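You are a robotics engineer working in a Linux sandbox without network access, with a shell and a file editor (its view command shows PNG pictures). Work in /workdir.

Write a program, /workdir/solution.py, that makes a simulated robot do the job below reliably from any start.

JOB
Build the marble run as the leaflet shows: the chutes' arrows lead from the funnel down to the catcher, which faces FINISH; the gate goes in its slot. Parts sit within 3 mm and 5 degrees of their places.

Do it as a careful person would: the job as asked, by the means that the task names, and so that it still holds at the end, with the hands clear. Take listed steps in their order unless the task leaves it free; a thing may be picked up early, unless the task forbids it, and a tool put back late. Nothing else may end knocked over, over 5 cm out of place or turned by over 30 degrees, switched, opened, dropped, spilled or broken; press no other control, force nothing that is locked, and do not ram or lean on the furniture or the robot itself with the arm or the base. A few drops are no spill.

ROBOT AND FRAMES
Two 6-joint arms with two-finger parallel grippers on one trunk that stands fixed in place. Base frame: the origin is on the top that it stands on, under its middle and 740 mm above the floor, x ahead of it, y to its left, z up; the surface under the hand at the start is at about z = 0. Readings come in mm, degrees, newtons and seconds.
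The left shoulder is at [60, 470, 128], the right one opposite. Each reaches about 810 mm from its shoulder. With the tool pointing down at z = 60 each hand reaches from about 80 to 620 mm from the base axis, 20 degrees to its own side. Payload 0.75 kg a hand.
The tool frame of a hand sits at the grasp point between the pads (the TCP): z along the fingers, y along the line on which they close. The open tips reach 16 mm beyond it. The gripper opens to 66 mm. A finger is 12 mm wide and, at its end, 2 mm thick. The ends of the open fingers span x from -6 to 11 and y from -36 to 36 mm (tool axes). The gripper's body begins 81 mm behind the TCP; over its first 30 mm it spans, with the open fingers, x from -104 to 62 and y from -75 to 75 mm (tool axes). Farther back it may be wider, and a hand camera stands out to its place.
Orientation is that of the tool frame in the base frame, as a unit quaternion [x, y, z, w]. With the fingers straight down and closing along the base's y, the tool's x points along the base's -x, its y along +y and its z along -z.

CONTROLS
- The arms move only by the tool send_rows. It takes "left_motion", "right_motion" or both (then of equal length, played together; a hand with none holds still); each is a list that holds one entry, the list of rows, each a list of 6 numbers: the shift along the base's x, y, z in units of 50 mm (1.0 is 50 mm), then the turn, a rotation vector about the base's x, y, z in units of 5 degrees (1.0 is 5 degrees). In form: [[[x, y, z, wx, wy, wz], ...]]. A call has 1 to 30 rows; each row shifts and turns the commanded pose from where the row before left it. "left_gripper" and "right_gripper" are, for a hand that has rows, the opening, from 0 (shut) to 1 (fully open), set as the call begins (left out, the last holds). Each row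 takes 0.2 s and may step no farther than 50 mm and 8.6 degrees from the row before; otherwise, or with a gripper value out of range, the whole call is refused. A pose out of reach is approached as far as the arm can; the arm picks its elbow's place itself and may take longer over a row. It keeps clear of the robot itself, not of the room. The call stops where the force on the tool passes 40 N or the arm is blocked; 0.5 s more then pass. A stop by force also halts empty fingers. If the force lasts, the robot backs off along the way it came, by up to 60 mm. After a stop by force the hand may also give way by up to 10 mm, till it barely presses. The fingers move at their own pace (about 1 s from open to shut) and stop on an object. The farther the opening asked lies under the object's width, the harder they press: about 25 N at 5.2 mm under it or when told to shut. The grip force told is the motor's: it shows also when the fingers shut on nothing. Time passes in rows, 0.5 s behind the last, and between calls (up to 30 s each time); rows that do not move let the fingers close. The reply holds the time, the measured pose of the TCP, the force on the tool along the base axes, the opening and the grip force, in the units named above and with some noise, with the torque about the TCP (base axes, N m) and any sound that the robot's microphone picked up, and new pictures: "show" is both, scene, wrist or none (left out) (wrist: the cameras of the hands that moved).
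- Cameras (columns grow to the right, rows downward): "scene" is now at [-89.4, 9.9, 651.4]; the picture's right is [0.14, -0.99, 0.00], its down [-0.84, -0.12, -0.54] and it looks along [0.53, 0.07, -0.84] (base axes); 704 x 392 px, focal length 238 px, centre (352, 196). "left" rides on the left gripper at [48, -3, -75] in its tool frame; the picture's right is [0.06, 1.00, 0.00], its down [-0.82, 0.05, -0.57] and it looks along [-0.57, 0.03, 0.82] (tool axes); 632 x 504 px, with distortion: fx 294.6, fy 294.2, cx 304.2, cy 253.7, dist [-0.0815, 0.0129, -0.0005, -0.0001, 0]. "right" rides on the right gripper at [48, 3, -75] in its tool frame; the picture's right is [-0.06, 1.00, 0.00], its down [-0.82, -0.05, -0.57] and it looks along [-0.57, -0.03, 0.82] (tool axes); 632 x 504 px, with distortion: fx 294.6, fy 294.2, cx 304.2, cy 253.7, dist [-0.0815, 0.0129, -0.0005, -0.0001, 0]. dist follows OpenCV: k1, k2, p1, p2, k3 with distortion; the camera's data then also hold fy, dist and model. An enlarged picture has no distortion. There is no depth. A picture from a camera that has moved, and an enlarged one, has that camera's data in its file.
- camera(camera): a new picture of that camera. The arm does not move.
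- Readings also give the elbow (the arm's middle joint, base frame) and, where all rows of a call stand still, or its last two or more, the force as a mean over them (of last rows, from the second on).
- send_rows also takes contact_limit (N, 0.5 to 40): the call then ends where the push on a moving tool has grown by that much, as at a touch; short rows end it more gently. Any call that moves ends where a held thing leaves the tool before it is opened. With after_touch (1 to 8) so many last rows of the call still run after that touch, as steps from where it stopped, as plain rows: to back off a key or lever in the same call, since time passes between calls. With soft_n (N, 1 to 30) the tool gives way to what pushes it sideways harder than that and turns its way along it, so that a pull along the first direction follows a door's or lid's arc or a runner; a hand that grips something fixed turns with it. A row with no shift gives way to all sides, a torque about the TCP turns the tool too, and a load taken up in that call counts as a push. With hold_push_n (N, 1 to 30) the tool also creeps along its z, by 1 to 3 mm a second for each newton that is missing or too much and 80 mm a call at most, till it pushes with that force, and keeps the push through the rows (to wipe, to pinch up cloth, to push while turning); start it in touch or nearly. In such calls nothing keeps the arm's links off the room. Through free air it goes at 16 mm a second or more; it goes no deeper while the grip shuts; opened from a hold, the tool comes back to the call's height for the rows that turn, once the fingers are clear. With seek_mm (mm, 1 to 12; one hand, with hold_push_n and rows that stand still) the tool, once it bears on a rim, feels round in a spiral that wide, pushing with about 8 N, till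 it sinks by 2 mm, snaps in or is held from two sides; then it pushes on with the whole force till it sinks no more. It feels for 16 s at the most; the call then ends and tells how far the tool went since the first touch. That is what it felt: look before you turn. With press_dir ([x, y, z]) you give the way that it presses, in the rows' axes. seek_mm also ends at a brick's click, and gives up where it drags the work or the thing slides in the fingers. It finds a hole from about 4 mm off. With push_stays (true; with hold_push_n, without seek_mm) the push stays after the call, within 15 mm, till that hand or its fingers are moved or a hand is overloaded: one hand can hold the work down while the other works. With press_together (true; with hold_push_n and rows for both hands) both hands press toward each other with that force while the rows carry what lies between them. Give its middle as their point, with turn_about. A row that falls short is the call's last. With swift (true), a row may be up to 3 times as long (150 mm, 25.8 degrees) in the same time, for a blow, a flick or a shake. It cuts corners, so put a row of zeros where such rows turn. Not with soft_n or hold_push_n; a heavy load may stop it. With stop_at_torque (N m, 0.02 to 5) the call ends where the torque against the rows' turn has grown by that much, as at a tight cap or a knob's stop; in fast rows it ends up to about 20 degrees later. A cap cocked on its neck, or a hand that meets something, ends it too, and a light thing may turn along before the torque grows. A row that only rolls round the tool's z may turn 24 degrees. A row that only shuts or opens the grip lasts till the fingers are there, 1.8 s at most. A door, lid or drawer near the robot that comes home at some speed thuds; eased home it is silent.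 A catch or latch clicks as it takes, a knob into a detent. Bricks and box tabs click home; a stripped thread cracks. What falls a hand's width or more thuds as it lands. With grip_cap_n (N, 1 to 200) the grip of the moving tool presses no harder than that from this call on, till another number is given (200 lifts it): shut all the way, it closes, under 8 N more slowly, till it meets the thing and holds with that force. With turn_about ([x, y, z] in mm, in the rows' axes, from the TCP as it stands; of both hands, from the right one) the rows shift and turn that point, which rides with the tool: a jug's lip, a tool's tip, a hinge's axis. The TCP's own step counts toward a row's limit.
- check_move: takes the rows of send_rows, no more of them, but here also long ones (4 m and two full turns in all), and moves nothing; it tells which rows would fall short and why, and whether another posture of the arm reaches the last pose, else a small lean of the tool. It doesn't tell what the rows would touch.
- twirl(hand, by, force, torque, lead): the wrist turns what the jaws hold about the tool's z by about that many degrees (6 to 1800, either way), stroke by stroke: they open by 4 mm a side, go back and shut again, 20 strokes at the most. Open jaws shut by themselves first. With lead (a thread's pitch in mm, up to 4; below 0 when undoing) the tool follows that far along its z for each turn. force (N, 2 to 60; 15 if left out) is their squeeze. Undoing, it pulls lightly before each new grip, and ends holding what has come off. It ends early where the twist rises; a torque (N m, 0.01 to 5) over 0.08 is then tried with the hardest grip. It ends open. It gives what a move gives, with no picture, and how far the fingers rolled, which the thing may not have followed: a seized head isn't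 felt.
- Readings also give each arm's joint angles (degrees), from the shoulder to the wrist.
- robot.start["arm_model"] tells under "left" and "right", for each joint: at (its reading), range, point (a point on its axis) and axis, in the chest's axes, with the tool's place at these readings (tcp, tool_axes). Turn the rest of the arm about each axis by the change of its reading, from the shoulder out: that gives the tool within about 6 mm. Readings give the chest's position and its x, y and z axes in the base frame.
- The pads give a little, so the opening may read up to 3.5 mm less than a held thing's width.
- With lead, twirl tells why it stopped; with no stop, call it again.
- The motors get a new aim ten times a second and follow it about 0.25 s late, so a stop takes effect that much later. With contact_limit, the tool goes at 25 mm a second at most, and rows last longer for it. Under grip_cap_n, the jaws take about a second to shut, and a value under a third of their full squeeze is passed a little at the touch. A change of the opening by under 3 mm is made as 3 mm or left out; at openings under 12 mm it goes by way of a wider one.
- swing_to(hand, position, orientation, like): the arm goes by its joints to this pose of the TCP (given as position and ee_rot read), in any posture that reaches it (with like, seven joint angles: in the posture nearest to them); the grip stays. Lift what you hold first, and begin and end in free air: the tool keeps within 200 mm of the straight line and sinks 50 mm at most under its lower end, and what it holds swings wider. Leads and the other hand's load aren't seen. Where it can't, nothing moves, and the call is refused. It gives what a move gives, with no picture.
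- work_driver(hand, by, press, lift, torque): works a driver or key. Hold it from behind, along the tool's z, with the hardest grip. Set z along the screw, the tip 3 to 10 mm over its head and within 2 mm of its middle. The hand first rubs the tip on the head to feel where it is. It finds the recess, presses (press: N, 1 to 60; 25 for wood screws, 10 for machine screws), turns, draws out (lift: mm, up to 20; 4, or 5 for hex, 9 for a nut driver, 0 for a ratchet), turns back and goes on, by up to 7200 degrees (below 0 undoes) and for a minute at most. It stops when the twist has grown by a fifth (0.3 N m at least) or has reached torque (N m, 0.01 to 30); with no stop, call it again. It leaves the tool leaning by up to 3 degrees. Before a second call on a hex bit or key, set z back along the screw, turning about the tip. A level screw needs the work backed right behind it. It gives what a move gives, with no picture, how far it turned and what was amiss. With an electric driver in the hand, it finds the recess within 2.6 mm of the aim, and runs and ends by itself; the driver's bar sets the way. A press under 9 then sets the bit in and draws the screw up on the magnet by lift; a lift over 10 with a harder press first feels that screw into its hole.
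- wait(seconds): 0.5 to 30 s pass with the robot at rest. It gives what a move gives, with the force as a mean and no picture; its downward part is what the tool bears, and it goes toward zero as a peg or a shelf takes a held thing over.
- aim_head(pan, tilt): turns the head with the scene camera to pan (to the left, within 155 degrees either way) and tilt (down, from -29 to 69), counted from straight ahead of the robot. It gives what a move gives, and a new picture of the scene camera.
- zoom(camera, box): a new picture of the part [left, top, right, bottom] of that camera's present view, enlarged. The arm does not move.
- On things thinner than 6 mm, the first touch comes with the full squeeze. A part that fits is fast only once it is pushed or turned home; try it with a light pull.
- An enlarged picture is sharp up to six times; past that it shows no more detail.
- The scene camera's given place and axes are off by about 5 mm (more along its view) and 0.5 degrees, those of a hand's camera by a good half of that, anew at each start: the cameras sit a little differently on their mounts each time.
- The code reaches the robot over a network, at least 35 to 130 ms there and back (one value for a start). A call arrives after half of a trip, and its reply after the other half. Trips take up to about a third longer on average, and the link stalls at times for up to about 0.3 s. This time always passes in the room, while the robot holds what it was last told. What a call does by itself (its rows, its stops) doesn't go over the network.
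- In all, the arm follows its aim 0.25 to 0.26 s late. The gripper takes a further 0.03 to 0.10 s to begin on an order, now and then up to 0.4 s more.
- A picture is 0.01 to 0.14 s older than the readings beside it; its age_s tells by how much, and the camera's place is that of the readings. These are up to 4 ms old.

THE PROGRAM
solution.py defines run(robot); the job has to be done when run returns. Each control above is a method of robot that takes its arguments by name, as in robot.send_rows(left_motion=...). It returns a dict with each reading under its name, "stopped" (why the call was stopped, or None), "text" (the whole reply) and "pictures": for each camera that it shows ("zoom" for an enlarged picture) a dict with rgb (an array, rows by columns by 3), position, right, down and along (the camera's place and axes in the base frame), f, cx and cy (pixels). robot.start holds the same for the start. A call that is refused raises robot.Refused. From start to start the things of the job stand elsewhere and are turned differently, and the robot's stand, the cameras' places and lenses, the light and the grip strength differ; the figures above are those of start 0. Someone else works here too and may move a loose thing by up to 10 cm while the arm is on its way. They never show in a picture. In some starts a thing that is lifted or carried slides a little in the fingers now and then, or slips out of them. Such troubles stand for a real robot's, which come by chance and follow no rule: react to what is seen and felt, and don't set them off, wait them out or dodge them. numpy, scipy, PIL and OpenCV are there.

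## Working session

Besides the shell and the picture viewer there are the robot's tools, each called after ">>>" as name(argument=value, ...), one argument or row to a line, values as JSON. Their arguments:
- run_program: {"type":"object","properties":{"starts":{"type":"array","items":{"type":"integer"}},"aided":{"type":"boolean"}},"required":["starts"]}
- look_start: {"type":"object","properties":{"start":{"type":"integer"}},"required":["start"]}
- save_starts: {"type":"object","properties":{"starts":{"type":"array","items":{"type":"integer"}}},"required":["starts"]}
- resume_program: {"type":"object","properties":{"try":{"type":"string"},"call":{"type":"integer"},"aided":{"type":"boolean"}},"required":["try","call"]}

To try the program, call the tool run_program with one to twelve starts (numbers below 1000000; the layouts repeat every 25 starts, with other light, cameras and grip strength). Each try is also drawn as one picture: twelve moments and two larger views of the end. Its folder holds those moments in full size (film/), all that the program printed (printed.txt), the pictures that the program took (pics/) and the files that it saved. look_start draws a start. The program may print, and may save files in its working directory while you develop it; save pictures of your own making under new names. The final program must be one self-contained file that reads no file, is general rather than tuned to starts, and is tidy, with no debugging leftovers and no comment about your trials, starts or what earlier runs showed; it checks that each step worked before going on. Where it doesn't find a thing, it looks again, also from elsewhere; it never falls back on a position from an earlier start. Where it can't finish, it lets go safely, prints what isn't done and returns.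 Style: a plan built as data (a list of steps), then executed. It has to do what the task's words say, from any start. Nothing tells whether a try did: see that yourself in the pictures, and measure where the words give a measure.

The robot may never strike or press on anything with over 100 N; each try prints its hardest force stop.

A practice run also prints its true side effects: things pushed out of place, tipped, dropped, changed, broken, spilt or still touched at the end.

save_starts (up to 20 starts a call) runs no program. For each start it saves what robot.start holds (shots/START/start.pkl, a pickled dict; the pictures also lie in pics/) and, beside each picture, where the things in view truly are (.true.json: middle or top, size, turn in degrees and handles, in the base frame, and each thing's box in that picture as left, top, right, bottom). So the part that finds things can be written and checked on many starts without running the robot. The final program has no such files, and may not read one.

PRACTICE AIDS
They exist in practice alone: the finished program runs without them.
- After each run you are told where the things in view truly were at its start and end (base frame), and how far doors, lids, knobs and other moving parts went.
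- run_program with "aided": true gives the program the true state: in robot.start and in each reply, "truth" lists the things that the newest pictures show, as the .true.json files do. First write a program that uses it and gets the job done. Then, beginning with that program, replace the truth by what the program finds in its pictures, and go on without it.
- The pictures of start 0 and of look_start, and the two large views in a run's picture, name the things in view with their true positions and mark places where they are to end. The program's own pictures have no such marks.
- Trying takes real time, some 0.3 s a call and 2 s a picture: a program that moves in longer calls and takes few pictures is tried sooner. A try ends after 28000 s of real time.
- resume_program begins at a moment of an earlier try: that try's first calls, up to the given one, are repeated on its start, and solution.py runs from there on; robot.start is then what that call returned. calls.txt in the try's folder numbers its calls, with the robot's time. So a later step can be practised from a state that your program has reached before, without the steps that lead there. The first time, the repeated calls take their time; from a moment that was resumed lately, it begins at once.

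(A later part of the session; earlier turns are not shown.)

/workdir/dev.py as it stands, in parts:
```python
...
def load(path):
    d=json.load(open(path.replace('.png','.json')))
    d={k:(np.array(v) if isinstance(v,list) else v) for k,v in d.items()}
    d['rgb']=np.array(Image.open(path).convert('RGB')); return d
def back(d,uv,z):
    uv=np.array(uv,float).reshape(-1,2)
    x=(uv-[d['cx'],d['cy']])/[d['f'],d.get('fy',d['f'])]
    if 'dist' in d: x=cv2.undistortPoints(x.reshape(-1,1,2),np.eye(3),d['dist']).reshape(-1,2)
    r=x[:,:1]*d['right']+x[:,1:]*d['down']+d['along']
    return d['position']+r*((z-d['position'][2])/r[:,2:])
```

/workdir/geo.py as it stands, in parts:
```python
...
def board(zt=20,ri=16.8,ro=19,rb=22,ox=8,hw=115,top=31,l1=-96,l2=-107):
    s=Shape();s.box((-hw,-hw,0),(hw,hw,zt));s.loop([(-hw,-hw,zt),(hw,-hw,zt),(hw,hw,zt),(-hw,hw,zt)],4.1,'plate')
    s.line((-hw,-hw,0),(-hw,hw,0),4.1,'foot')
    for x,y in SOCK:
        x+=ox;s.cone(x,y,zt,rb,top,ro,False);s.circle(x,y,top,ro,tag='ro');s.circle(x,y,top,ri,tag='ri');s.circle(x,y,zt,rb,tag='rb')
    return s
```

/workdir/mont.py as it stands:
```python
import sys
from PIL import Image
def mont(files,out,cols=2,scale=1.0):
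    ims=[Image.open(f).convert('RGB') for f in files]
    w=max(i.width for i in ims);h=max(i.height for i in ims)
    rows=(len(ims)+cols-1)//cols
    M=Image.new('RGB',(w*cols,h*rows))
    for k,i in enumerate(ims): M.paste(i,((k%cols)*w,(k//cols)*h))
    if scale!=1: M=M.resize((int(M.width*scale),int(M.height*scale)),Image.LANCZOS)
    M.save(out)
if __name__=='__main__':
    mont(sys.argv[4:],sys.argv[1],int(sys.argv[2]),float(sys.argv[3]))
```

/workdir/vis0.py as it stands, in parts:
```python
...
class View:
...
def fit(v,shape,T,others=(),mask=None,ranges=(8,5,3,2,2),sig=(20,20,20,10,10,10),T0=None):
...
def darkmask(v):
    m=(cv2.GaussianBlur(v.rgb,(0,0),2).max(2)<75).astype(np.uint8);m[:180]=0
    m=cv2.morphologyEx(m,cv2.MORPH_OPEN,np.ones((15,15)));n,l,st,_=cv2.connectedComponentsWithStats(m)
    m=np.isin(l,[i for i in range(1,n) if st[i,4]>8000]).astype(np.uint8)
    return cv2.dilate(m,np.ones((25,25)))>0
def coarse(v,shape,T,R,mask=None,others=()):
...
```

View /workdir/pics/m1.png

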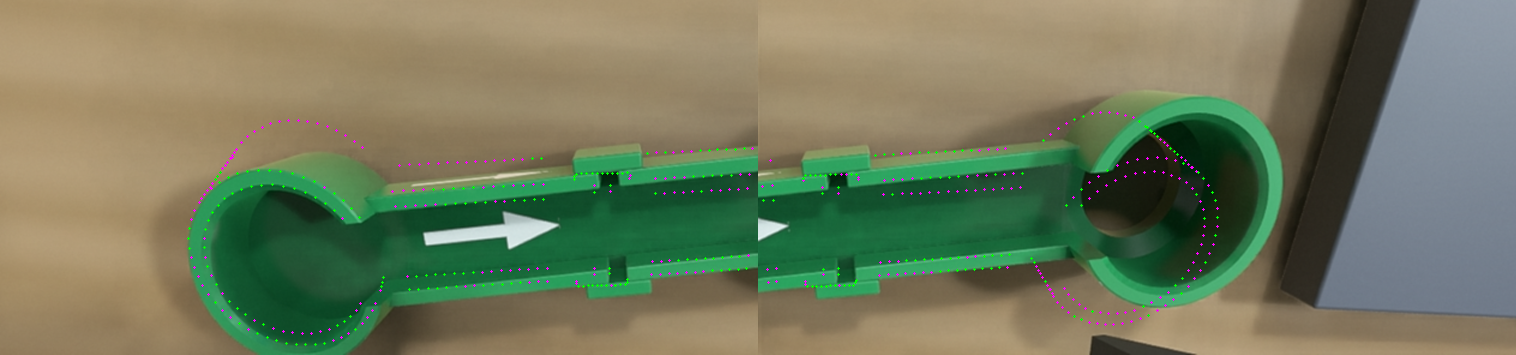

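View /workdir/pics/m2.png

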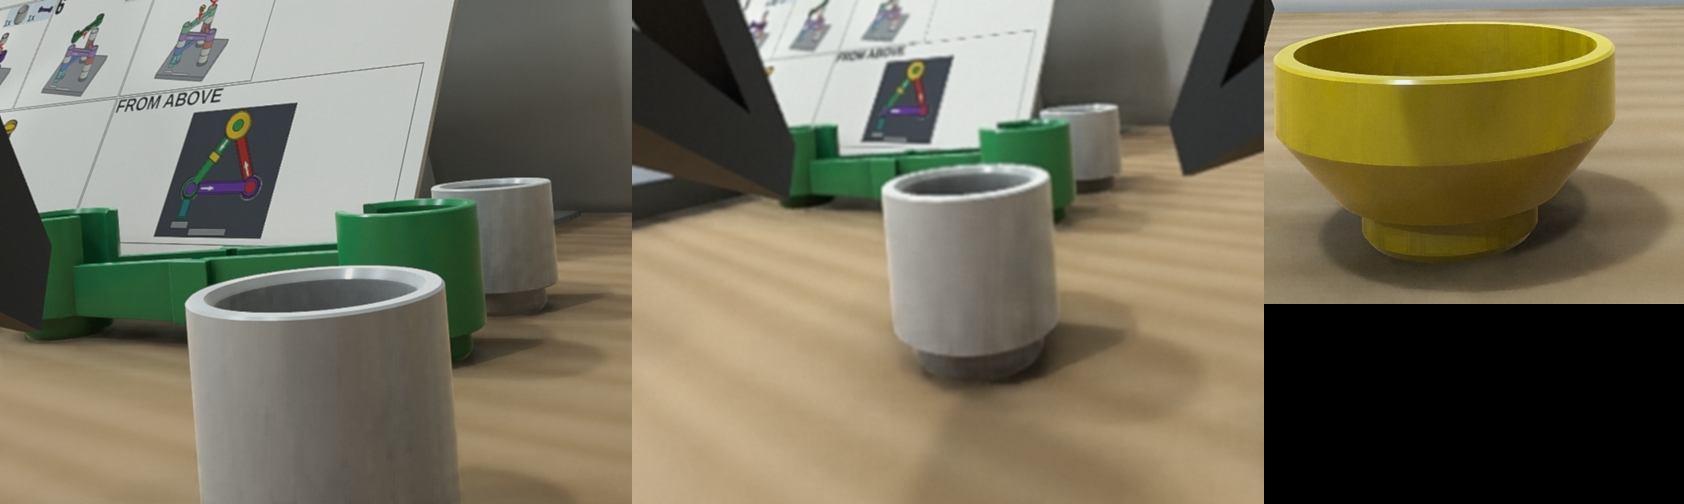

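```bash
mkdir -p /workdir/src; cd /workdir
cat > src/a_geom.py <<'E'
import itertools
from dataclasses import dataclass, field

import cv2
import numpy as np
from scipy.optimize import least_squares
from scipy.spatial import ConvexHull
from scipy.spatial.transform import Rotation

# ---------------------------------------------------------------- poses (4 x 4 matrices, mm and degrees)

UP = np.array([0.0, 0.0, 1.0])


def rot(axis, deg):
    c, s = np.cos(np.radians(deg)), np.sin(np.radians(deg))
    i, j = {"x": (1, 2), "y": (2, 0), "z": (0, 1)}[axis]
    R = np.eye(3)
    R[i, i], R[i, j], R[j, i], R[j, j] = c, -s, s, c
    return R


def pose(p=(0, 0, 0), R=np.eye(3)):
    T = np.eye(4)
    T[:3, :3], T[:3, 3] = R, p
    return T


def inv(T):
    return pose(-T[:3, :3].T @ T[:3, 3], T[:3, :3].T)


def moved(T, P):
    return np.asarray(P, float) @ T[:3, :3].T + T[:3, 3]


def twist(v):
    return pose(v[:3], Rotation.from_rotvec(np.radians(v[3:])).as_matrix())


def untwist(T):
    return np.r_[T[:3, 3], np.degrees(Rotation.from_matrix(T[:3, :3]).as_rotvec())]


def shifted(T, d):
    return pose(T[:3, 3] + d, T[:3, :3])


def difference(A, B):
    """Shift and turn, in the outer frame, that take pose B to pose A."""
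    return untwist(pose(A[:3, 3] - B[:3, 3], A[:3, :3] @ B[:3, :3].T))


def stepped(T, d):
    return pose(T[:3, 3] + d[:3], twist(d)[:3, :3] @ T[:3, :3])


def heading(v):
    return np.degrees(np.arctan2(v[1], v[0]))


def angle(a, b):
    return np.degrees(np.arccos(np.clip(a @ b / np.linalg.norm(a) / np.linalg.norm(b), -1, 1)))


def pointing(p, yaw, lean=0.0):
    """Tool pose with the fingers down, swung by lean towards yaw; the camera is on the side away from yaw."""
    return pose(p, rot("z", yaw) @ rot("y", 180 - lean))


# ---------------------------------------------------------------- arm kinematics

UPPER_ARM, FOREARM, HAND, KINK = 305.94, 300.0, 200.0, 11.31
JOINT_LOW = np.array([-170.0, -100, 6, -170, 12, -171])
JOINT_HIGH = np.array([170.0, 66, 174, 170, 122, 171])


def chain(shoulder, q):
    """Elbow, wrist and tool pose at joint angles q."""
    waist = rot("z", q[0])
    elbow = shoulder + waist @ rot("y", q[1] + KINK)[:, 2] * UPPER_ARM
    fore = waist @ rot("y", q[1] + q[2])
    wrist = elbow + fore[:, 2] * FOREARM
    R = fore @ rot("z", q[3]) @ rot("y", q[4]) @ rot("z", q[5])
    return elbow, wrist, pose(wrist + R[:, 2] * HAND, R)


def solve_joints(shoulder, T):
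    """Joint angles (elbow up, wrist bent down) for tool pose T, or None where the arm is too short."""
    w = T[:3, 3] - T[:3, 2] * HAND - shoulder
    d = np.linalg.norm(w)
    if not 40 < d < UPPER_ARM + FOREARM - 0.5:
        return None
    at_shoulder = np.degrees(np.arccos((UPPER_ARM**2 + d * d - FOREARM**2) / (2 * UPPER_ARM * d)))
    at_elbow = np.degrees(np.arccos((UPPER_ARM**2 + FOREARM**2 - d * d) / (2 * UPPER_ARM * FOREARM)))
    q = [heading(w), angle(w, UP) - at_shoulder - KINK, 180 - at_elbow + KINK]
    M = (rot("z", q[0]) @ rot("y", q[1] + q[2])).T @ T[:3, :3]
    return np.array(q + [heading(M[:, 2]), angle(M[:, 2], UP), heading((-M[2, 0], M[2, 1]))])


E
cat > exp1.py <<'E'
import pickle,time
LOG=[]
class Arm:
    def __init__(s,robot,side):
        s.robot,s.side=robot,side
        s.shoulder=np.array(robot.start['arm_model'][side]['point'][1])+[0,0,128]
        s.read(robot.start);s.cmd=s.T.copy();s.off=np.zeros(6)
        s.band=np.array([[-.25,-1.3,-1.2,-.3,0,-.3],[.25,.4,0.05,.3,.5,.3]])
    def read(s,r):
        s.T=pose(r[s.side+'_position'],Rotation.from_quat(r[s.side+'_ee_rot']).as_matrix());s.q=solve_joints(s.shoulder,s.T)
    def go(s,q,tag='',grip=None,**k):
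        q0=s.q;A,B=s.T,chain(s.shoulder,q)[2];n=1
        while True:
            Ts=[s.cmd]+[chain(s.shoulder,q0+(q-q0)*(i+1)/n+np.where(q>q0,s.band[1],s.band[0]))[2] for i in range(n)]
            D=np.array([difference(b,a) for a,b in zip(Ts,Ts[1:])])
            if np.linalg.norm(D[:,:3],axis=1).max()<45 and np.linalg.norm(D[:,3:],axis=1).max()<8.3: break
            n+=1
        rows=(D/[50,50,50,5,5,5]).tolist()+[[0]*6]*2
        if grip is not None:k[s.side+'_gripper']=grip;rows+=[[0]*6]*4
        t=time.time()
        while len(rows)>30: s.robot.send_rows(**{s.side+'_motion':[rows[:25]]});rows=rows[25:]
        r=s.robot.send_rows(**{s.side+'_motion':[rows]},**k);s.cmd=Ts[-1];s.read(r)
        odd=[x for x in r if 'reach' in x]
        qc=solve_joints(s.shoulder,s.cmd)
        LOG.append(dict(side=s.side,q0=q0,qt=q,qc=qc,q=s.q,r=r,tag=tag,wall=time.time()-t))
        if odd or r['stopped']: print(tag,odd and r[odd[0]],r['stopped'],q);s.cmd=s.T.copy()
        return r
    def to(s,T,**k):
        q=solve_joints(s.shoulder,T)
        if q is None or (q<JOINT_LOW).any() or (q>JOINT_HIGH).any(): print('unreach',T[:3,3]);return None
        return s.go(q,**k)
def run(robot):
    rng=np.random.default_rng(int(robot.start['left_position'][0]))
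    arms={h:Arm(robot,h) for h in ('left','right')}
    park={h:np.array([sg*60,-30,100,0,100,0.]) for h,sg in (('left',1),('right',-1))}
    for h,a in arms.items():
        a.to(shifted(a.T,[0,0,60]));a.go(park[h])
    r=robot.aim_head(pan=0,tilt=58)
    B=np.array([t['centre'] for t in r['truth'] if t['name']=='marble run board'][0]);LOG.append(dict(board=B,start=robot.start,scene=r))
    for h,a in arms.items():
        n=0
        q=park[h].copy();q[0]=heading(B-a.shoulder);a.go(q)
        while n<22:
            az=heading(B-a.shoulder);R=rot('z',az)@rot('y',-rng.uniform(-10,35))@rot('x',rng.uniform(-20,20))@rot('y',180)@rot('z',rng.uniform(-130,130))
            look=R@np.array([-.25,0,.97]);c=B+rng.uniform(-30,30,3)*[1,1,0]-look*rng.uniform(190,300);T=pose(c-R@[48,0,-75],R)
            q=solve_joints(a.shoulder,T)
            if q is None or (q<JOINT_LOW).any() or (q>JOINT_HIGH).any() or q[2]<35 or T[2,3]<130 or T[0,3]>B[0]+10 or T[0,3]<170 or abs(q[5]-a.q[5])>140: continue
            a.go(q,show='wrist',tag='cal');n+=1
        a.to(pointing((300,a.shoulder[1]*.5,300),0,20))
        for g in (.6,.3,0,1): a.go(a.q,grip=g,show='wrist',tag='grip')
        if h=='left':
            r=robot.aim_head(pan=25,tilt=20)
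            for yaw in (0,-70):
                a.to(pointing((330,230,330),yaw+25,0),show='scene',tag='hand');robot.zoom(camera='scene',box=[190,110,510,310])
        q=park[h].copy();q[0]=a.q[0];a.go(q);a.go(park[h])
    pickle.dump(LOG,open('log.pkl','wb'))
E
cat src/a_geom.py exp1.py > solution.py
```

```text
(no output)
```

>>> run_program(
  starts=[14,4,3],
  aided=true,
)

```text
start 14: the program crashed; ended at 10 s after 5 calls; force stops 0; side effects: none; picture: runs/008_start14/film.png
truly, at the start (base frame, mm): tower column middle [296.0, -256.0, 20.0], turned 81.0 degrees; tower column middle [455.0, -200.0, 20.0], turned 14.0 degrees; tower column middle [208.0, -126.0, 20.0], turned -79.0 degrees; tower column middle [259.0, 451.0, 20.0], turned -94.0 degrees; tower column middle [413.0, 287.0, 20.0], turned -76.0 degrees; marble chute middle [183.0, 257.0, 20.0], turned 167.0 degrees; marble chute middle [71.0, -273.0, 20.0], turned 113.0 degrees; marble chute middle [401.0, 398.0, 20.0], turned 149.0 degrees; marble chute middle [387.0, -142.0, 20.0], turned 98.0 degrees; marble catcher middle [235.0, 564.0, 20.0], turned -159.0 degrees; start funnel middle [402.0, 541.0, 16.0], turned 103.0 degrees; start gate middle [379.0, -375.0, 7.0], turned 31.0 degrees; gate rest middle [305.0, -345.0, 8.0], turned -90.0 degrees; crank handle middle [335.0, 675.0, 13.0], turned -90.0 degrees; thumb nut middle [255.0, 685.0, 7.0], turned -90.0 degrees; marble run board middle [285.0, 80.0, 16.0], turned -90.0 degrees
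truly, at the end (base frame, mm): tower column middle [296.0, -256.0, 20.0], turned 81.0 degrees; tower column middle [455.0, -200.0, 20.0], turned 14.0 degrees; tower column middle [208.0, -126.0, 20.0], turned -79.0 degrees; tower column middle [259.0, 451.0, 20.0], turned -94.0 degrees; tower column middle [413.0, 287.0, 20.0], turned -76.0 degrees; marble chute middle [183.0, 257.0, 20.0], turned 167.0 degrees; marble chute middle [71.0, -273.0, 20.0], turned 113.0 degrees; marble chute middle [401.0, 398.0, 20.0], turned 149.0 degrees; marble chute middle [387.0, -142.0, 20.0], turned 98.0 degrees; marble catcher middle [235.0, 564.0, 20.0], turned -159.0 degrees; start funnel middle [402.0, 541.0, 16.0], turned 103.0 degrees; start gate middle [379.0, -375.0, 7.0], turned 31.0 degrees; medium spacer middle [225.0, 750.0, 12.0], turned -90.0 degrees; thumb nut middle [255.0, 685.0, 7.0], turned -90.0 degrees; long spacer middle [225.0, 810.0, 17.0], turned -90.0 degrees; short spacer middle [285.0, 750.0, 6.0], turned -90.0 degrees
Traceback (most recent call last):
  File "solution.py", line 139, in run
    B=np.array([t['centre'] for t in r['truth'] if t['name']=='marble run board'][0]);LOG.append(dict(board=B,start=robot.start,scene=r))
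               ~~~~~~~~~~~~~~~~~~~~~~~~~~~~~~~~~~~~~~~~~~~~~~~~~~~~~~~~~~~~~~~~~~^^^
IndexError: list index out of range

start 4: the program crashed; ended at 14 s after 5 calls; force stops 0; side effects: none; picture: runs/008_start4/film.png
truly, at the start (base frame, mm): tower column middle [419.0, -474.0, 20.0], turned -111.0 degrees; tower column middle [277.0, -245.0, 20.0], turned 168.0 degrees; tower column middle [206.0, -332.0, 20.0], turned 6.0 degrees; tower column middle [242.0, 394.0, 20.0], turned -43.0 degrees; tower column middle [144.0, -11.0, 20.0], turned 75.0 degrees; marble chute middle [349.0, 166.0, 20.0], turned -90.0 degrees; marble chute middle [196.0, -477.0, 20.0], turned 94.0 degrees; marble chute middle [533.0, 278.0, 20.0], turned 53.0 degrees; marble chute middle [401.0, -331.0, 20.0], turned 76.0 degrees; marble catcher middle [198.0, 211.0, 20.0], turned -11.0 degrees; start funnel middle [405.0, 370.0, 16.0], turned -77.0 degrees; start gate middle [638.0, -347.0, 7.0], turned 91.0 degrees; marble run board middle [335.0, -70.0, 16.0], turned -90.0 degrees; marble run leaflet middle [573.0, -64.0, 133.0], turned -91.0 degrees; gate rest middle [355.0, -495.0, 8.0], turned -90.0 degrees
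truly, at the end (base frame, mm): tower column middle [419.0, -474.0, 20.0], turned -111.0 degrees; tower column middle [277.0, -245.0, 20.0], turned 168.0 degrees; tower column middle [206.0, -332.0, 20.0], turned 6.0 degrees; tower column middle [242.0, 394.0, 20.0], turned -43.0 degrees; tower column middle [144.0, -11.0, 20.0], turned 75.0 degrees; marble chute middle [349.0, 166.0, 20.0], turned -90.0 degrees; marble chute middle [196.0, -477.0, 20.0], turned 94.0 degrees; marble chute middle [533.0, 278.0, 20.0], turned 53.0 degrees; marble chute middle [401.0, -331.0, 20.0], turned 76.0 degrees; marble catcher middle [198.0, 211.0, 20.0], turned -11.0 degrees; start funnel middle [405.0, 370.0, 16.0], turned -77.0 degrees; start gate middle [638.0, -347.0, 7.0], turned 91.0 degrees; long spacer middle [275.0, 660.0, 17.0], turned -90.0 degrees; medium spacer middle [275.0, 600.0, 12.0], turned -90.0 degrees; short spacer middle [275.0, 720.0, 6.0], turned -90.0 degrees; medium spacer middle [335.0, 660.0, 12.0], turned -90.0 degrees
unreach [290.1  13.2 275.3]
Traceback (most recent call last):
  File "solution.py", line 139, in run
    B=np.array([t['centre'] for t in r['truth'] if t['name']=='marble run board'][0]);LOG.append(dict(board=B,start=robot.start,scene=r))
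               ~~~~~~~~~~~~~~~~~~~~~~~~~~~~~~~~~~~~~~~~~~~~~~~~~~~~~~~~~~~~~~~~~~^^^
IndexError: list index out of range

start 3: the program crashed; ended at 14 s after 5 calls; force stops 0; side effects: none; picture: runs/008_start3/film.png
truly, at the start (base frame, mm): tower column middle [320.0, -252.0, 20.0], turned -173.0 degrees; tower column middle [390.0, -185.0, 20.0], turned 85.0 degrees; tower column middle [63.0, -324.0, 20.0], turned 165.0 degrees; tower column middle [351.0, 411.0, 20.0], turned 136.0 degrees; tower column middle [239.0, 413.0, 20.0], turned -88.0 degrees; marble chute middle [230.0, 164.0, 20.0], turned 148.0 degrees; marble chute middle [225.0, -312.0, 20.0], turned 107.0 degrees; marble chute middle [450.0, 292.0, 20.0], turned 27.0 degrees; marble chute middle [417.0, -375.0, 20.0], turned -26.0 degrees; marble catcher middle [261.0, 304.0, 20.0], turned 121.0 degrees; start funnel middle [145.0, 281.0, 16.0], turned 59.0 degrees; start gate middle [20.0, -207.0, 7.0], turned -167.0 degrees; marble run board middle [235.0, -70.0, 16.0], turned -90.0 degrees; marble run leaflet middle [527.0, -45.0, 133.0], turned -89.0 degrees; crank handle middle [285.0, 525.0, 13.0], turned -90.0 degrees; gate rest middle [255.0, -495.0, 8.0], turned -90.0 degrees
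truly, at the end (base frame, mm): tower column middle [320.0, -252.0, 20.0], turned -173.0 degrees; tower column middle [390.0, -185.0, 20.0], turned 85.0 degrees; tower column middle [63.0, -324.0, 20.0], turned 165.0 degrees; tower column middle [351.0, 411.0, 20.0], turned 136.0 degrees; tower column middle [239.0, 413.0, 20.0], turned -88.0 degrees; marble chute middle [230.0, 164.0, 20.0], turned 148.0 degrees; marble chute middle [225.0, -312.0, 20.0], turned 107.0 degrees; marble chute middle [450.0, 292.0, 20.0], turned 27.0 degrees; marble chute middle [417.0, -375.0, 20.0], turned -26.0 degrees; marble catcher middle [261.0, 304.0, 20.0], turned 121.0 degrees; start funnel middle [145.0, 281.0, 16.0], turned 59.0 degrees; start gate middle [20.0, -207.0, 7.0], turned -167.0 degrees; long spacer middle [175.0, 660.0, 17.0], turned -90.0 degrees; medium spacer middle [175.0, 600.0, 12.0], turned -90.0 degrees; medium spacer middle [235.0, 660.0, 12.0], turned -90.0 degrees; short spacer middle [175.0, 720.0, 6.0], turned -90.0 degrees
Traceback (most recent call last):
  File "solution.py", line 139, in run
    B=np.array([t['centre'] for t in r['truth'] if t['name']=='marble run board'][0]);LOG.append(dict(board=B,start=robot.start,scene=r))
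               ~~~~~~~~~~~~~~~~~~~~~~~~~~~~~~~~~~~~~~~~~~~~~~~~~~~~~~~~~~~~~~~~~~^^^
IndexError: list index out of range
```

```bash
cd /workdir; sed -i "s/for t in r\['truth'\] if/for t in robot.start['truth'] if/" exp1.py; cat src/a_geom.py exp1.py > solution.py
```

```text
(no output)
```

>>> run_program(
  starts=[14,4,3],
  aided=true,
)

```text
start 14: the program ran to its end; ended at 183 s after 70 calls; force stops 0; side effects: none; picture: runs/009_start14/film.png
truly, at the start (base frame, mm): tower column middle [296.0, -256.0, 20.0], turned 81.0 degrees; tower column middle [455.0, -200.0, 20.0], turned 14.0 degrees; tower column middle [208.0, -126.0, 20.0], turned -79.0 degrees; tower column middle [259.0, 451.0, 20.0], turned -94.0 degrees; tower column middle [413.0, 287.0, 20.0], turned -76.0 degrees; marble chute middle [183.0, 257.0, 20.0], turned 167.0 degrees; marble chute middle [71.0, -273.0, 20.0], turned 113.0 degrees; marble chute middle [401.0, 398.0, 20.0], turned 149.0 degrees; marble chute middle [387.0, -142.0, 20.0], turned 98.0 degrees; marble catcher middle [235.0, 564.0, 20.0], turned -159.0 degrees; start funnel middle [402.0, 541.0, 16.0], turned 103.0 degrees; start gate middle [379.0, -375.0, 7.0], turned 31.0 degrees; gate rest middle [305.0, -345.0, 8.0], turned -90.0 degrees; crank handle middle [335.0, 675.0, 13.0], turned -90.0 degrees; thumb nut middle [255.0, 685.0, 7.0], turned -90.0 degrees; marble run board middle [285.0, 80.0, 16.0], turned -90.0 degrees
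truly, at the end (base frame, mm): tower column middle [455.0, -200.0, 20.0], turned 14.0 degrees; tower column middle [413.0, 287.0, 20.0], turned -76.0 degrees; marble chute middle [401.0, 398.0, 20.0], turned 149.0 degrees; marble chute middle [387.0, -142.0, 20.0], turned 98.0 degrees; marble catcher middle [235.0, 564.0, 20.0], turned -159.0 degrees; start funnel middle [402.0, 541.0, 16.0], turned 103.0 degrees; medium spacer middle [225.0, 750.0, 12.0], turned -90.0 degrees; thumb nut middle [255.0, 685.0, 7.0], turned -90.0 degrees; short spacer middle [285.0, 750.0, 6.0], turned -90.0 degrees; crank handle middle [335.0, 675.0, 13.0], turned -90.0 degrees; medium spacer middle [285.0, 810.0, 12.0], turned -90.0 degrees; output pointer middle [365.0, 743.0, 5.0], turned -90.0 degrees; thumb nut middle [285.0, 870.0, 7.0], turned -90.0 degrees; hand crank middle [365.0, 848.0, 11.0], turned -90.0 degrees; blue t-shirt middle [-123.0, -698.0, 25.0], its own corners (two of the hem, then the upper outer ends) [[-124.0, -612.0, 2.0], [-156.0, -696.0, 14.0], [-24.0, -675.0, 1.0], [-197.0, -682.0, 1.0]], the middle of its top edge [-36.0, -764.0, 3.0], 19% lying open; laundry basket middle [330.0, -905.0, 40.0], turned -180.0 degrees

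start 4: the program ran to its end; ended at 189 s after 70 calls; force stops 0; side effects: none; picture: runs/009_start4/film.png
truly, at the start (base frame, mm): tower column middle [419.0, -474.0, 20.0], turned -111.0 degrees; tower column middle [277.0, -245.0, 20.0], turned 168.0 degrees; tower column middle [206.0, -332.0, 20.0], turned 6.0 degrees; tower column middle [242.0, 394.0, 20.0], turned -43.0 degrees; tower column middle [144.0, -11.0, 20.0], turned 75.0 degrees; marble chute middle [349.0, 166.0, 20.0], turned -90.0 degrees; marble chute middle [196.0, -477.0, 20.0], turned 94.0 degrees; marble chute middle [533.0, 278.0, 20.0], turned 53.0 degrees; marble chute middle [401.0, -331.0, 20.0], turned 76.0 degrees; marble catcher middle [198.0, 211.0, 20.0], turned -11.0 degrees; start funnel middle [405.0, 370.0, 16.0], turned -77.0 degrees; start gate middle [638.0, -347.0, 7.0], turned 91.0 degrees; marble run board middle [335.0, -70.0, 16.0], turned -90.0 degrees; marble run leaflet middle [573.0, -64.0, 133.0], turned -91.0 degrees; gate rest middle [355.0, -495.0, 8.0], turned -90.0 degrees
truly, at the end (base frame, mm): tower column middle [419.0, -474.0, 20.0], turned -111.0 degrees; tower column middle [242.0, 394.0, 20.0], turned -43.0 degrees; marble chute middle [349.0, 166.0, 20.0], turned -90.0 degrees; marble chute middle [533.0, 278.0, 20.0], turned 53.0 degrees; marble chute middle [401.0, -331.0, 20.0], turned 76.0 degrees; start funnel middle [405.0, 370.0, 16.0], turned -77.0 degrees; start gate middle [638.0, -347.0, 7.0], turned 91.0 degrees; long spacer middle [275.0, 660.0, 17.0], turned -90.0 degrees; medium spacer middle [275.0, 600.0, 12.0], turned -90.0 degrees; short spacer middle [275.0, 720.0, 6.0], turned -90.0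 degrees; medium spacer middle [335.0, 660.0, 12.0], turned -90.0 degrees; short spacer middle [335.0, 600.0, 6.0], turned -90.0 degrees; thumb nut middle [335.0, 720.0, 7.0], turned -90.0 degrees; thumb nut middle [305.0, 535.0, 7.0], turned -90.0 degrees; gate rest middle [355.0, -495.0, 8.0], turned -90.0 degrees; crank handle middle [385.0, 525.0, 13.0], turned -90.0 degrees
unreach [290.1  13.2 275.3]

start 3: the program ran to its end; ended at 197 s after 70 calls; force stops 0; side effects: none; picture: runs/009_start3/film.png
truly, at the start (base frame, mm): tower column middle [320.0, -252.0, 20.0], turned -173.0 degrees; tower column middle [390.0, -185.0, 20.0], turned 85.0 degrees; tower column middle [63.0, -324.0, 20.0], turned 165.0 degrees; tower column middle [351.0, 411.0, 20.0], turned 136.0 degrees; tower column middle [239.0, 413.0, 20.0], turned -88.0 degrees; marble chute middle [230.0, 164.0, 20.0], turned 148.0 degrees; marble chute middle [225.0, -312.0, 20.0], turned 107.0 degrees; marble chute middle [450.0, 292.0, 20.0], turned 27.0 degrees; marble chute middle [417.0, -375.0, 20.0], turned -26.0 degrees; marble catcher middle [261.0, 304.0, 20.0], turned 121.0 degrees; start funnel middle [145.0, 281.0, 16.0], turned 59.0 degrees; start gate middle [20.0, -207.0, 7.0], turned -167.0 degrees; marble run board middle [235.0, -70.0, 16.0], turned -90.0 degrees; marble run leaflet middle [527.0, -45.0, 133.0], turned -89.0 degrees; crank handle middle [285.0, 525.0, 13.0], turned -90.0 degrees; gate rest middle [255.0, -495.0, 8.0], turned -90.0 degrees
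truly, at the end (base frame, mm): tower column middle [390.0, -185.0, 20.0], turned 85.0 degrees; tower column middle [351.0, 411.0, 20.0], turned 136.0 degrees; marble chute middle [450.0, 292.0, 20.0], turned 27.0 degrees; marble catcher middle [261.0, 304.0, 20.0], turned 121.0 degrees; medium spacer middle [235.0, 660.0, 12.0], turned -90.0 degrees; thumb nut middle [235.0, 720.0, 7.0], turned -90.0 degrees; short spacer middle [235.0, 600.0, 6.0], turned -90.0 degrees; hand crank middle [315.0, 698.0, 11.0], turned -90.0 degrees; output pointer middle [315.0, 593.0, 5.0], turned -90.0 degrees; crank handle middle [285.0, 525.0, 13.0], turned -90.0 degrees; bridge bar middle [335.0, 910.0, 5.0], turned -90.0 degrees
```

```bash
cd /workdir; cat > t5.py <<'E'
from geo import *
import pickle,sys
exec(open('src/a_geom.py').read())
B=board(zt=21.3,ri=16.3,ox=7.9,hw=114.6)
rng=np.random.default_rng(0);out={}
for s in (14,4,3):
    L=pickle.load(open(f'runs/009_start{s}/log.pkl','rb'));TB=pose([e for e in L if 'board' in e][0]['board']*[1,1,0]);obs=[]
    for e in L:
        if e.get('tag')!='cal': continue
        v=View(e['r']['pictures'][e['side']]);m=darkmask(v);best=(0,)
        T0=coarse(v,B,inv(v.T)@TB,55,m)
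        for k in range(12):
            T=T0@twist(rng.normal(size=6)*[2,2,5,2,2,2]*(k>0))
            if k%2:T=coarse(v,B,T,40,m)
            T,q,I=fit(v,B,T,mask=m,ranges=(15,10,6,4,2,2),sig=(50,50,50,20,20,20))
            if q>best[0]:best=(q,T,I)
            if q>.88:break
        if best[0]>0: obs.append(dict(side=e['side'],q=e['q'],q0=e['q0'],Tc=TB@inv(best[1]),cov=best[2]['cov'],T=best[1],score=best[0],camread=v.T,TB=TB))
    print(s,[round(float(o['score']),2) for o in obs]);out[s]=obs
pickle.dump(out,open('calobs.pkl','wb'))
E
time python3 t5.py; cd runs/009_start14/pics; python3 ../../../mont.py /workdir/pics/m1.png 2 1 $(ls *zoom.png) $(ls *scene.png | sed -n '2p;5p')
```

```text
14 [0.91, 0.94, 0.86, 0.92, 0.83, 0.91, 0.86, 0.88, 0.77, 0.9, 0.94, 0.92, 0.94, 0.9, 0.91, 0.86, 0.95, 0.91, 0.88, 0.95, 0.9, 0.9, 0.81, 0.86, 0.87, 0.84, 0.88, 0.87, 0.88, 0.87, 0.86, 0.89, 0.85, 0.82, 0.82, 0.88, 0.9, 0.88, 0.86, 0.85, 0.87, 0.93, 0.83, 0.87]
4 [0.89, 0.87, 0.84, 0.88, 0.86, 0.73, 0.88, 0.88, 0.76, 0.9, 0.9, 0.84, 0.86, 0.86, 0.85, 0.86, 0.89, 0.84, 0.82, 0.93, 0.82, 0.77, 0.88, 0.9, 0.89, 0.91, 0.92, 0.91, 0.92, 0.86, 0.91, 0.88, 0.91, 0.89, 0.9, 0.9, 0.94, 0.9, 0.86, 0.86, 0.92, 0.92, 0.88, 0.88]
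3 [0.81, 0.86, 0.82, 0.79, 0.87, 0.85, 0.8, 0.48, 0.79, 0.84, 0.84, 0.84, 0.82, 0.83, 0.85, 0.79, 0.86, 0.87, 0.81, 0.81, 0.88, 0.86, 0.88, 0.89, 0.91, 0.93, 0.96, 0.95, 0.94, 0.91, 0.74, 0.92, 0.59, 0.93, 0.89, 0.9, 0.96, 0.92, 0.94, 0.92, 0.88, 0.94, 0.94, 0.91]
real	1m55.574s
user	1m46.598s
sys	0m9.300s
```

View /workdir/pics/m1.png

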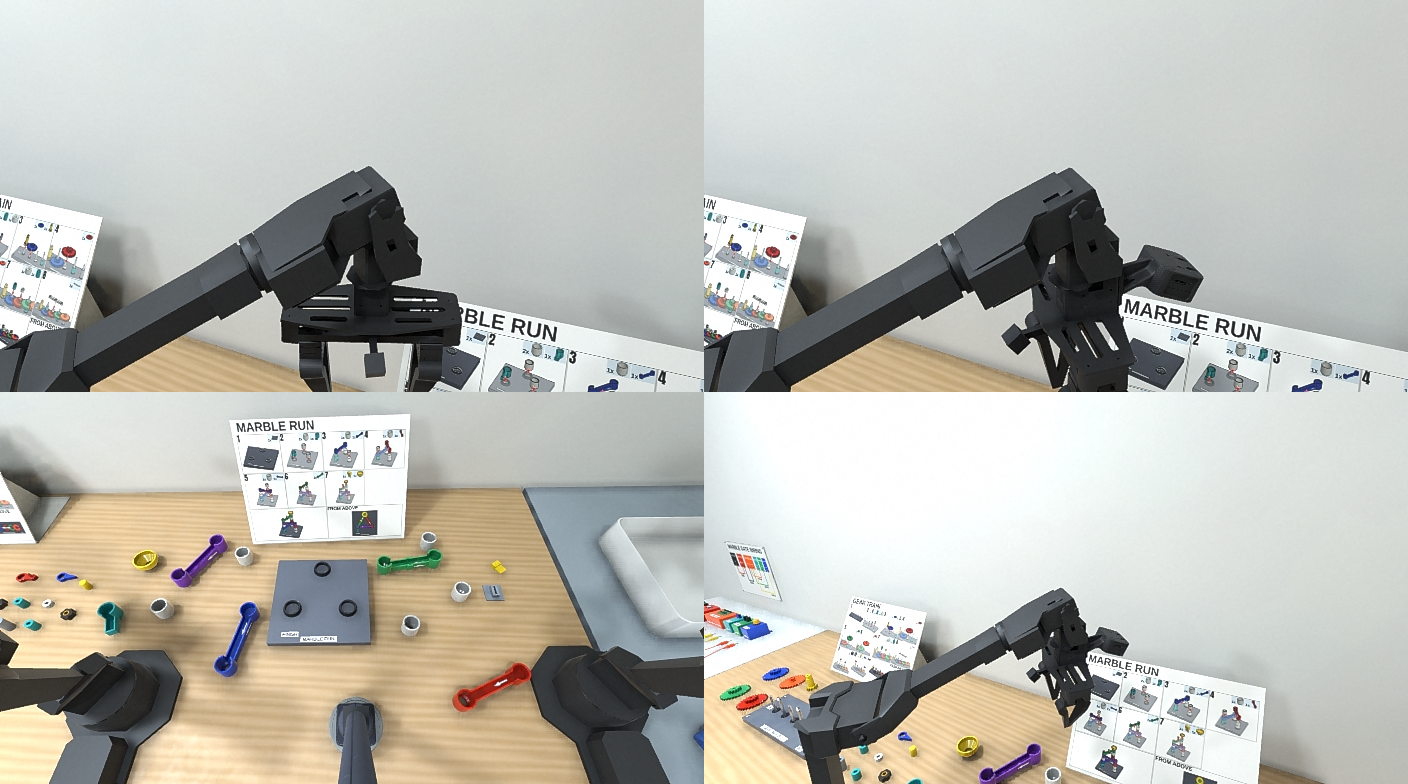

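```bash
cd /workdir; cat > t6.py <<'E'
import pickle
exec(open('src/a_geom.py').read())
np.set_printoptions(precision=2,suppress=True,linewidth=200)
out=pickle.load(open('calobs.pkl','rb'))
def levers(sh,q):
    e,w,T=chain(sh,q);W=rot('z',q[0]);F=W@rot('y',q[1]+q[2]);h=w+T[:3,2]*90
    ms=[(1.2,(sh+e)/2+(e-sh)*.2,1),(.8,(e+w)/2,2),(1.,h,4)]
    ax=[UP,W[:,1],W[:,1],F[:,2],(F@rot('z',q[3]))[:,1],T[:3,2]];pt=[sh,sh,e,w,w,w]
    return np.array([sum(m*np.cross(c-pt[j],-UP)@ax[j] for m,c,k in ms if k>=j) for j in range(6)])/1000*9.81
if __name__=='__main__':
  for mode in ('off','off+sag','off+sag+lash','off+sag+base'):
    print(mode)
    for s,obs in out.items():
      for side in ('left','right'):
        O=[o for o in obs if o['side']==side and o['score']>.75];sh=np.array([60,470 if side=='left' else -470,128.])
        X=inv(chain(sh,O[0]['q'])[2])@O[0]['camread']
        for o in O:
            o['tau']=levers(sh,o['q']);o['W']=np.linalg.cholesky(np.linalg.inv(o['cov']*.3+np.diag([.3,.3,.3,.1,.1,.1])**2)).T
        sig=np.r_[[3]*6,[3]*3,[.4]*3,[.3 if 'sag' in mode else 1e-4]*6,[.5 if 'lash' in mode else 1e-4]*6,[3 if 'base' in mode else .3]*3,[1 if 'base' in mode else .01]*2]
        def pred(x,o): return twist(np.r_[x[24:29],0])@chain(sh,o['q']+x[:6]+x[12:18]*o['tau']+x[18:24]*np.sign(o['q']-o['q0']))[2]@X@twist(x[6:12])
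        def f(x): return np.concatenate([o['W']@untwist(inv(o['T'])@inv(pred(x,o))@o['TB']) for o in O]+[x/sig])
        r=least_squares(f,np.zeros(29),loss='soft_l1',x_scale=sig);x=r.x
        E=np.array([untwist(inv(o['T'])@inv(pred(x,o))@o['TB']) for o in O])
        print(' ',s,side[0],'res',1.48*np.median(abs(E),0),'dq',x[:6],*(('m',x[6:12]) if mode=='off+sag' else ()),*(('sag',x[13:17]) if 'sag' in mode else ()),*(('lash',x[18:24]) if 'lash' in mode else ()),*(('base',x[24:]) if 'base' in mode else ()))
E
python3 t6.py
```

```text
off
  14 l res [0.14 0.33 0.32 0.1  0.21 0.07] dq [-1.29  0.4  -0.01  4.   -0.85  1.54]
  14 r res [0.13 0.21 0.3  0.11 0.09 0.07] dq [-0.33 -0.17  0.21  0.56  0.03  1.34]
  4 l res [0.17 0.18 0.38 0.1  0.14 0.12] dq [ 0.03  0.15  0.09  0.57  1.52 -2.77]
  4 r res [0.29 0.18 0.23 0.22 0.06 0.05] dq [-0.04 -0.18  0.04  0.92 -0.62  2.64]
  3 l res [0.27 0.27 0.35 0.09 0.12 0.11] dq [ 0.31  0.17 -0.34 -0.56  2.31 -3.67]
  3 r res [0.16 0.14 0.25 0.1  0.08 0.06] dq [-0.48 -0.17  0.09  1.98 -1.52  3.2 ]
off+sag
  14 l res [0.2  0.28 0.34 0.07 0.18 0.07] dq [-1.33  0.62  0.64  4.   -0.84  1.5 ] m [-5.05  0.66 -2.37  0.06  0.07  0.13] sag [-0.01 -0.2  -0.18  0.17]
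  14 r res [0.16 0.17 0.3  0.12 0.08 0.07] dq [-0.34  0.01  0.32  0.57  0.03  1.32] m [ 3.9   1.42 -0.45  0.24  0.27  0.15] sag [-0.01 -0.04 -0.12 -0.  ]
  4 l res [0.23 0.18 0.28 0.11 0.16 0.12] dq [ 0.09  0.72  0.3   0.56  1.55 -2.7 ] m [-1.14  2.21  5.85  0.07  0.09  0.03] sag [-0.04 -0.11 -0.14  0.01]
  4 r res [0.31 0.22 0.23 0.22 0.08 0.04] dq [-0.08 -0.59  0.2   0.9  -0.64  2.6 ] m [ 2.38 -1.3  -0.58  0.04 -0.12 -0.07] sag [0.03 0.02 0.1  0.05]
  3 l res [0.29 0.26 0.34 0.09 0.13 0.11] dq [ 0.31  0.23 -0.44 -0.56  2.32 -3.67] m [ 1.14 -1.71  6.17 -0.24 -0.06 -0.11] sag [-0.    0.02 -0.07 -0.13]
  3 r res [0.2  0.14 0.22 0.07 0.08 0.06] dq [-0.33 -0.77  0.2   1.95 -1.61  3.35] m [-1.76  1.36 -3.73 -0.15 -0.11  0.  ] sag [ 0.05  0.08  0.04 -0.16]
off+sag+lash
  14 l res [0.13 0.28 0.28 0.07 0.18 0.05] dq [-1.32  0.64  0.44  4.01 -0.82  1.51] sag [-0.01 -0.17 -0.16  0.2 ] lash [-0.    0.01  0.04  0.02  0.03  0.  ]
  14 r res [0.13 0.2  0.31 0.13 0.08 0.07] dq [-0.34  0.02  0.3   0.57  0.04  1.32] sag [-0.01 -0.04 -0.11 -0.05] lash [-0.  0.  0.  0. -0.  0.]
  4 l res [0.17 0.11 0.25 0.1  0.13 0.08] dq [ 0.11  0.65  0.29  0.55  1.55 -2.69] sag [-0.03 -0.11 -0.15  0.05] lash [ 0.01 -0.01  0.01  0.    0.02 -0.05]
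  4 r res [0.24 0.21 0.22 0.2  0.07 0.05] dq [-0.1  -0.58  0.52  0.92 -0.67  2.59] sag [ 0.02 -0.05  0.03  0.16] lash [ 0.01  0.01 -0.01 -0.01  0.01 -0.  ]
  3 l res [0.23 0.23 0.3  0.08 0.16 0.1 ] dq [ 0.33  0.24 -0.61 -0.57  2.34 -3.65] sag [-0.    0.05 -0.13 -0.16] lash [-0.01  0.   -0.   -0.03 -0.01  0.01]
  3 r res [0.22 0.11 0.27 0.06 0.09 0.06] dq [-0.3  -0.8   0.18  1.95 -1.6   3.38] sag [ 0.05  0.08  0.07 -0.21] lash [ 0.01  0.01  0.01  0.01 -0.01  0.03]
off+sag+base
  14 l res [0.18 0.21 0.2  0.08 0.05 0.06] dq [-1.18  0.31  0.59  3.92 -0.9   1.63] sag [ 0.02 -0.1   0.06  0.05] base [-1.11 -4.14 -0.3  -0.12 -0.36]
  14 r res [0.14 0.22 0.3  0.11 0.05 0.06] dq [-0.24  0.17  0.33  0.56  0.04  1.41] sag [-0.01 -0.05 -0.08 -0.  ] base [ 1.14 -0.38  0.86  0.15 -0.05]
  4 l res [0.15 0.19 0.29 0.1  0.14 0.11] dq [-0.14  0.12  0.94  0.56  1.59 -2.93] sag [-0.02 -0.18 -0.05 -0.11] base [ 6.89 -0.28 -1.82  0.13  0.01]
  4 r res [0.29 0.19 0.19 0.13 0.11 0.06] dq [-0.16 -0.46  0.09  0.79 -0.57  2.51] sag [ 0.02  0.02 -0.   -0.12] base [-0.84 -0.09  0.32  0.22  0.19]
  3 l res [0.27 0.29 0.34 0.06 0.16 0.05] dq [ 0.21  0.31 -0.33 -0.48  2.46 -3.76] sag [ 0.01 -0.01 -0.04 -0.2 ] base [ 6.67 -1.02  0.37 -0.29  0.07]
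  3 r res [0.21 0.17 0.18 0.08 0.06 0.06] dq [-0.52 -0.3   0.05  1.95 -1.56  3.17] sag [ 0.03  0.06  0.04 -0.17] base [-3.36  0.07  1.17  0.18 -0.08]
```

```bash
cd /workdir
python3 - <<'E'
import pickle
from PIL import Image
import numpy as np
L=pickle.load(open('runs/009_start14/log.pkl','rb'))
G=[e for e in L if e.get('tag')=='grip']
print([(e['side'],e['r'][e['side']+'_finger_gap']) for e in G])
ims=[(255*(e['r']['pictures'][e['side']]['rgb']/255.)**.5).astype(np.uint8) for e in G]
Image.fromarray(np.vstack([np.hstack([ims[3],ims[0]]),np.hstack([ims[1],ims[2]])])).save('pics/m1.png')
E
```

```text
[('left', 40.1), ('left', 19.9), ('left', 0.0), ('left', 65.9), ('right', 40.1), ('right', 19.9), ('right', 0.0), ('right', 65.5)]
```

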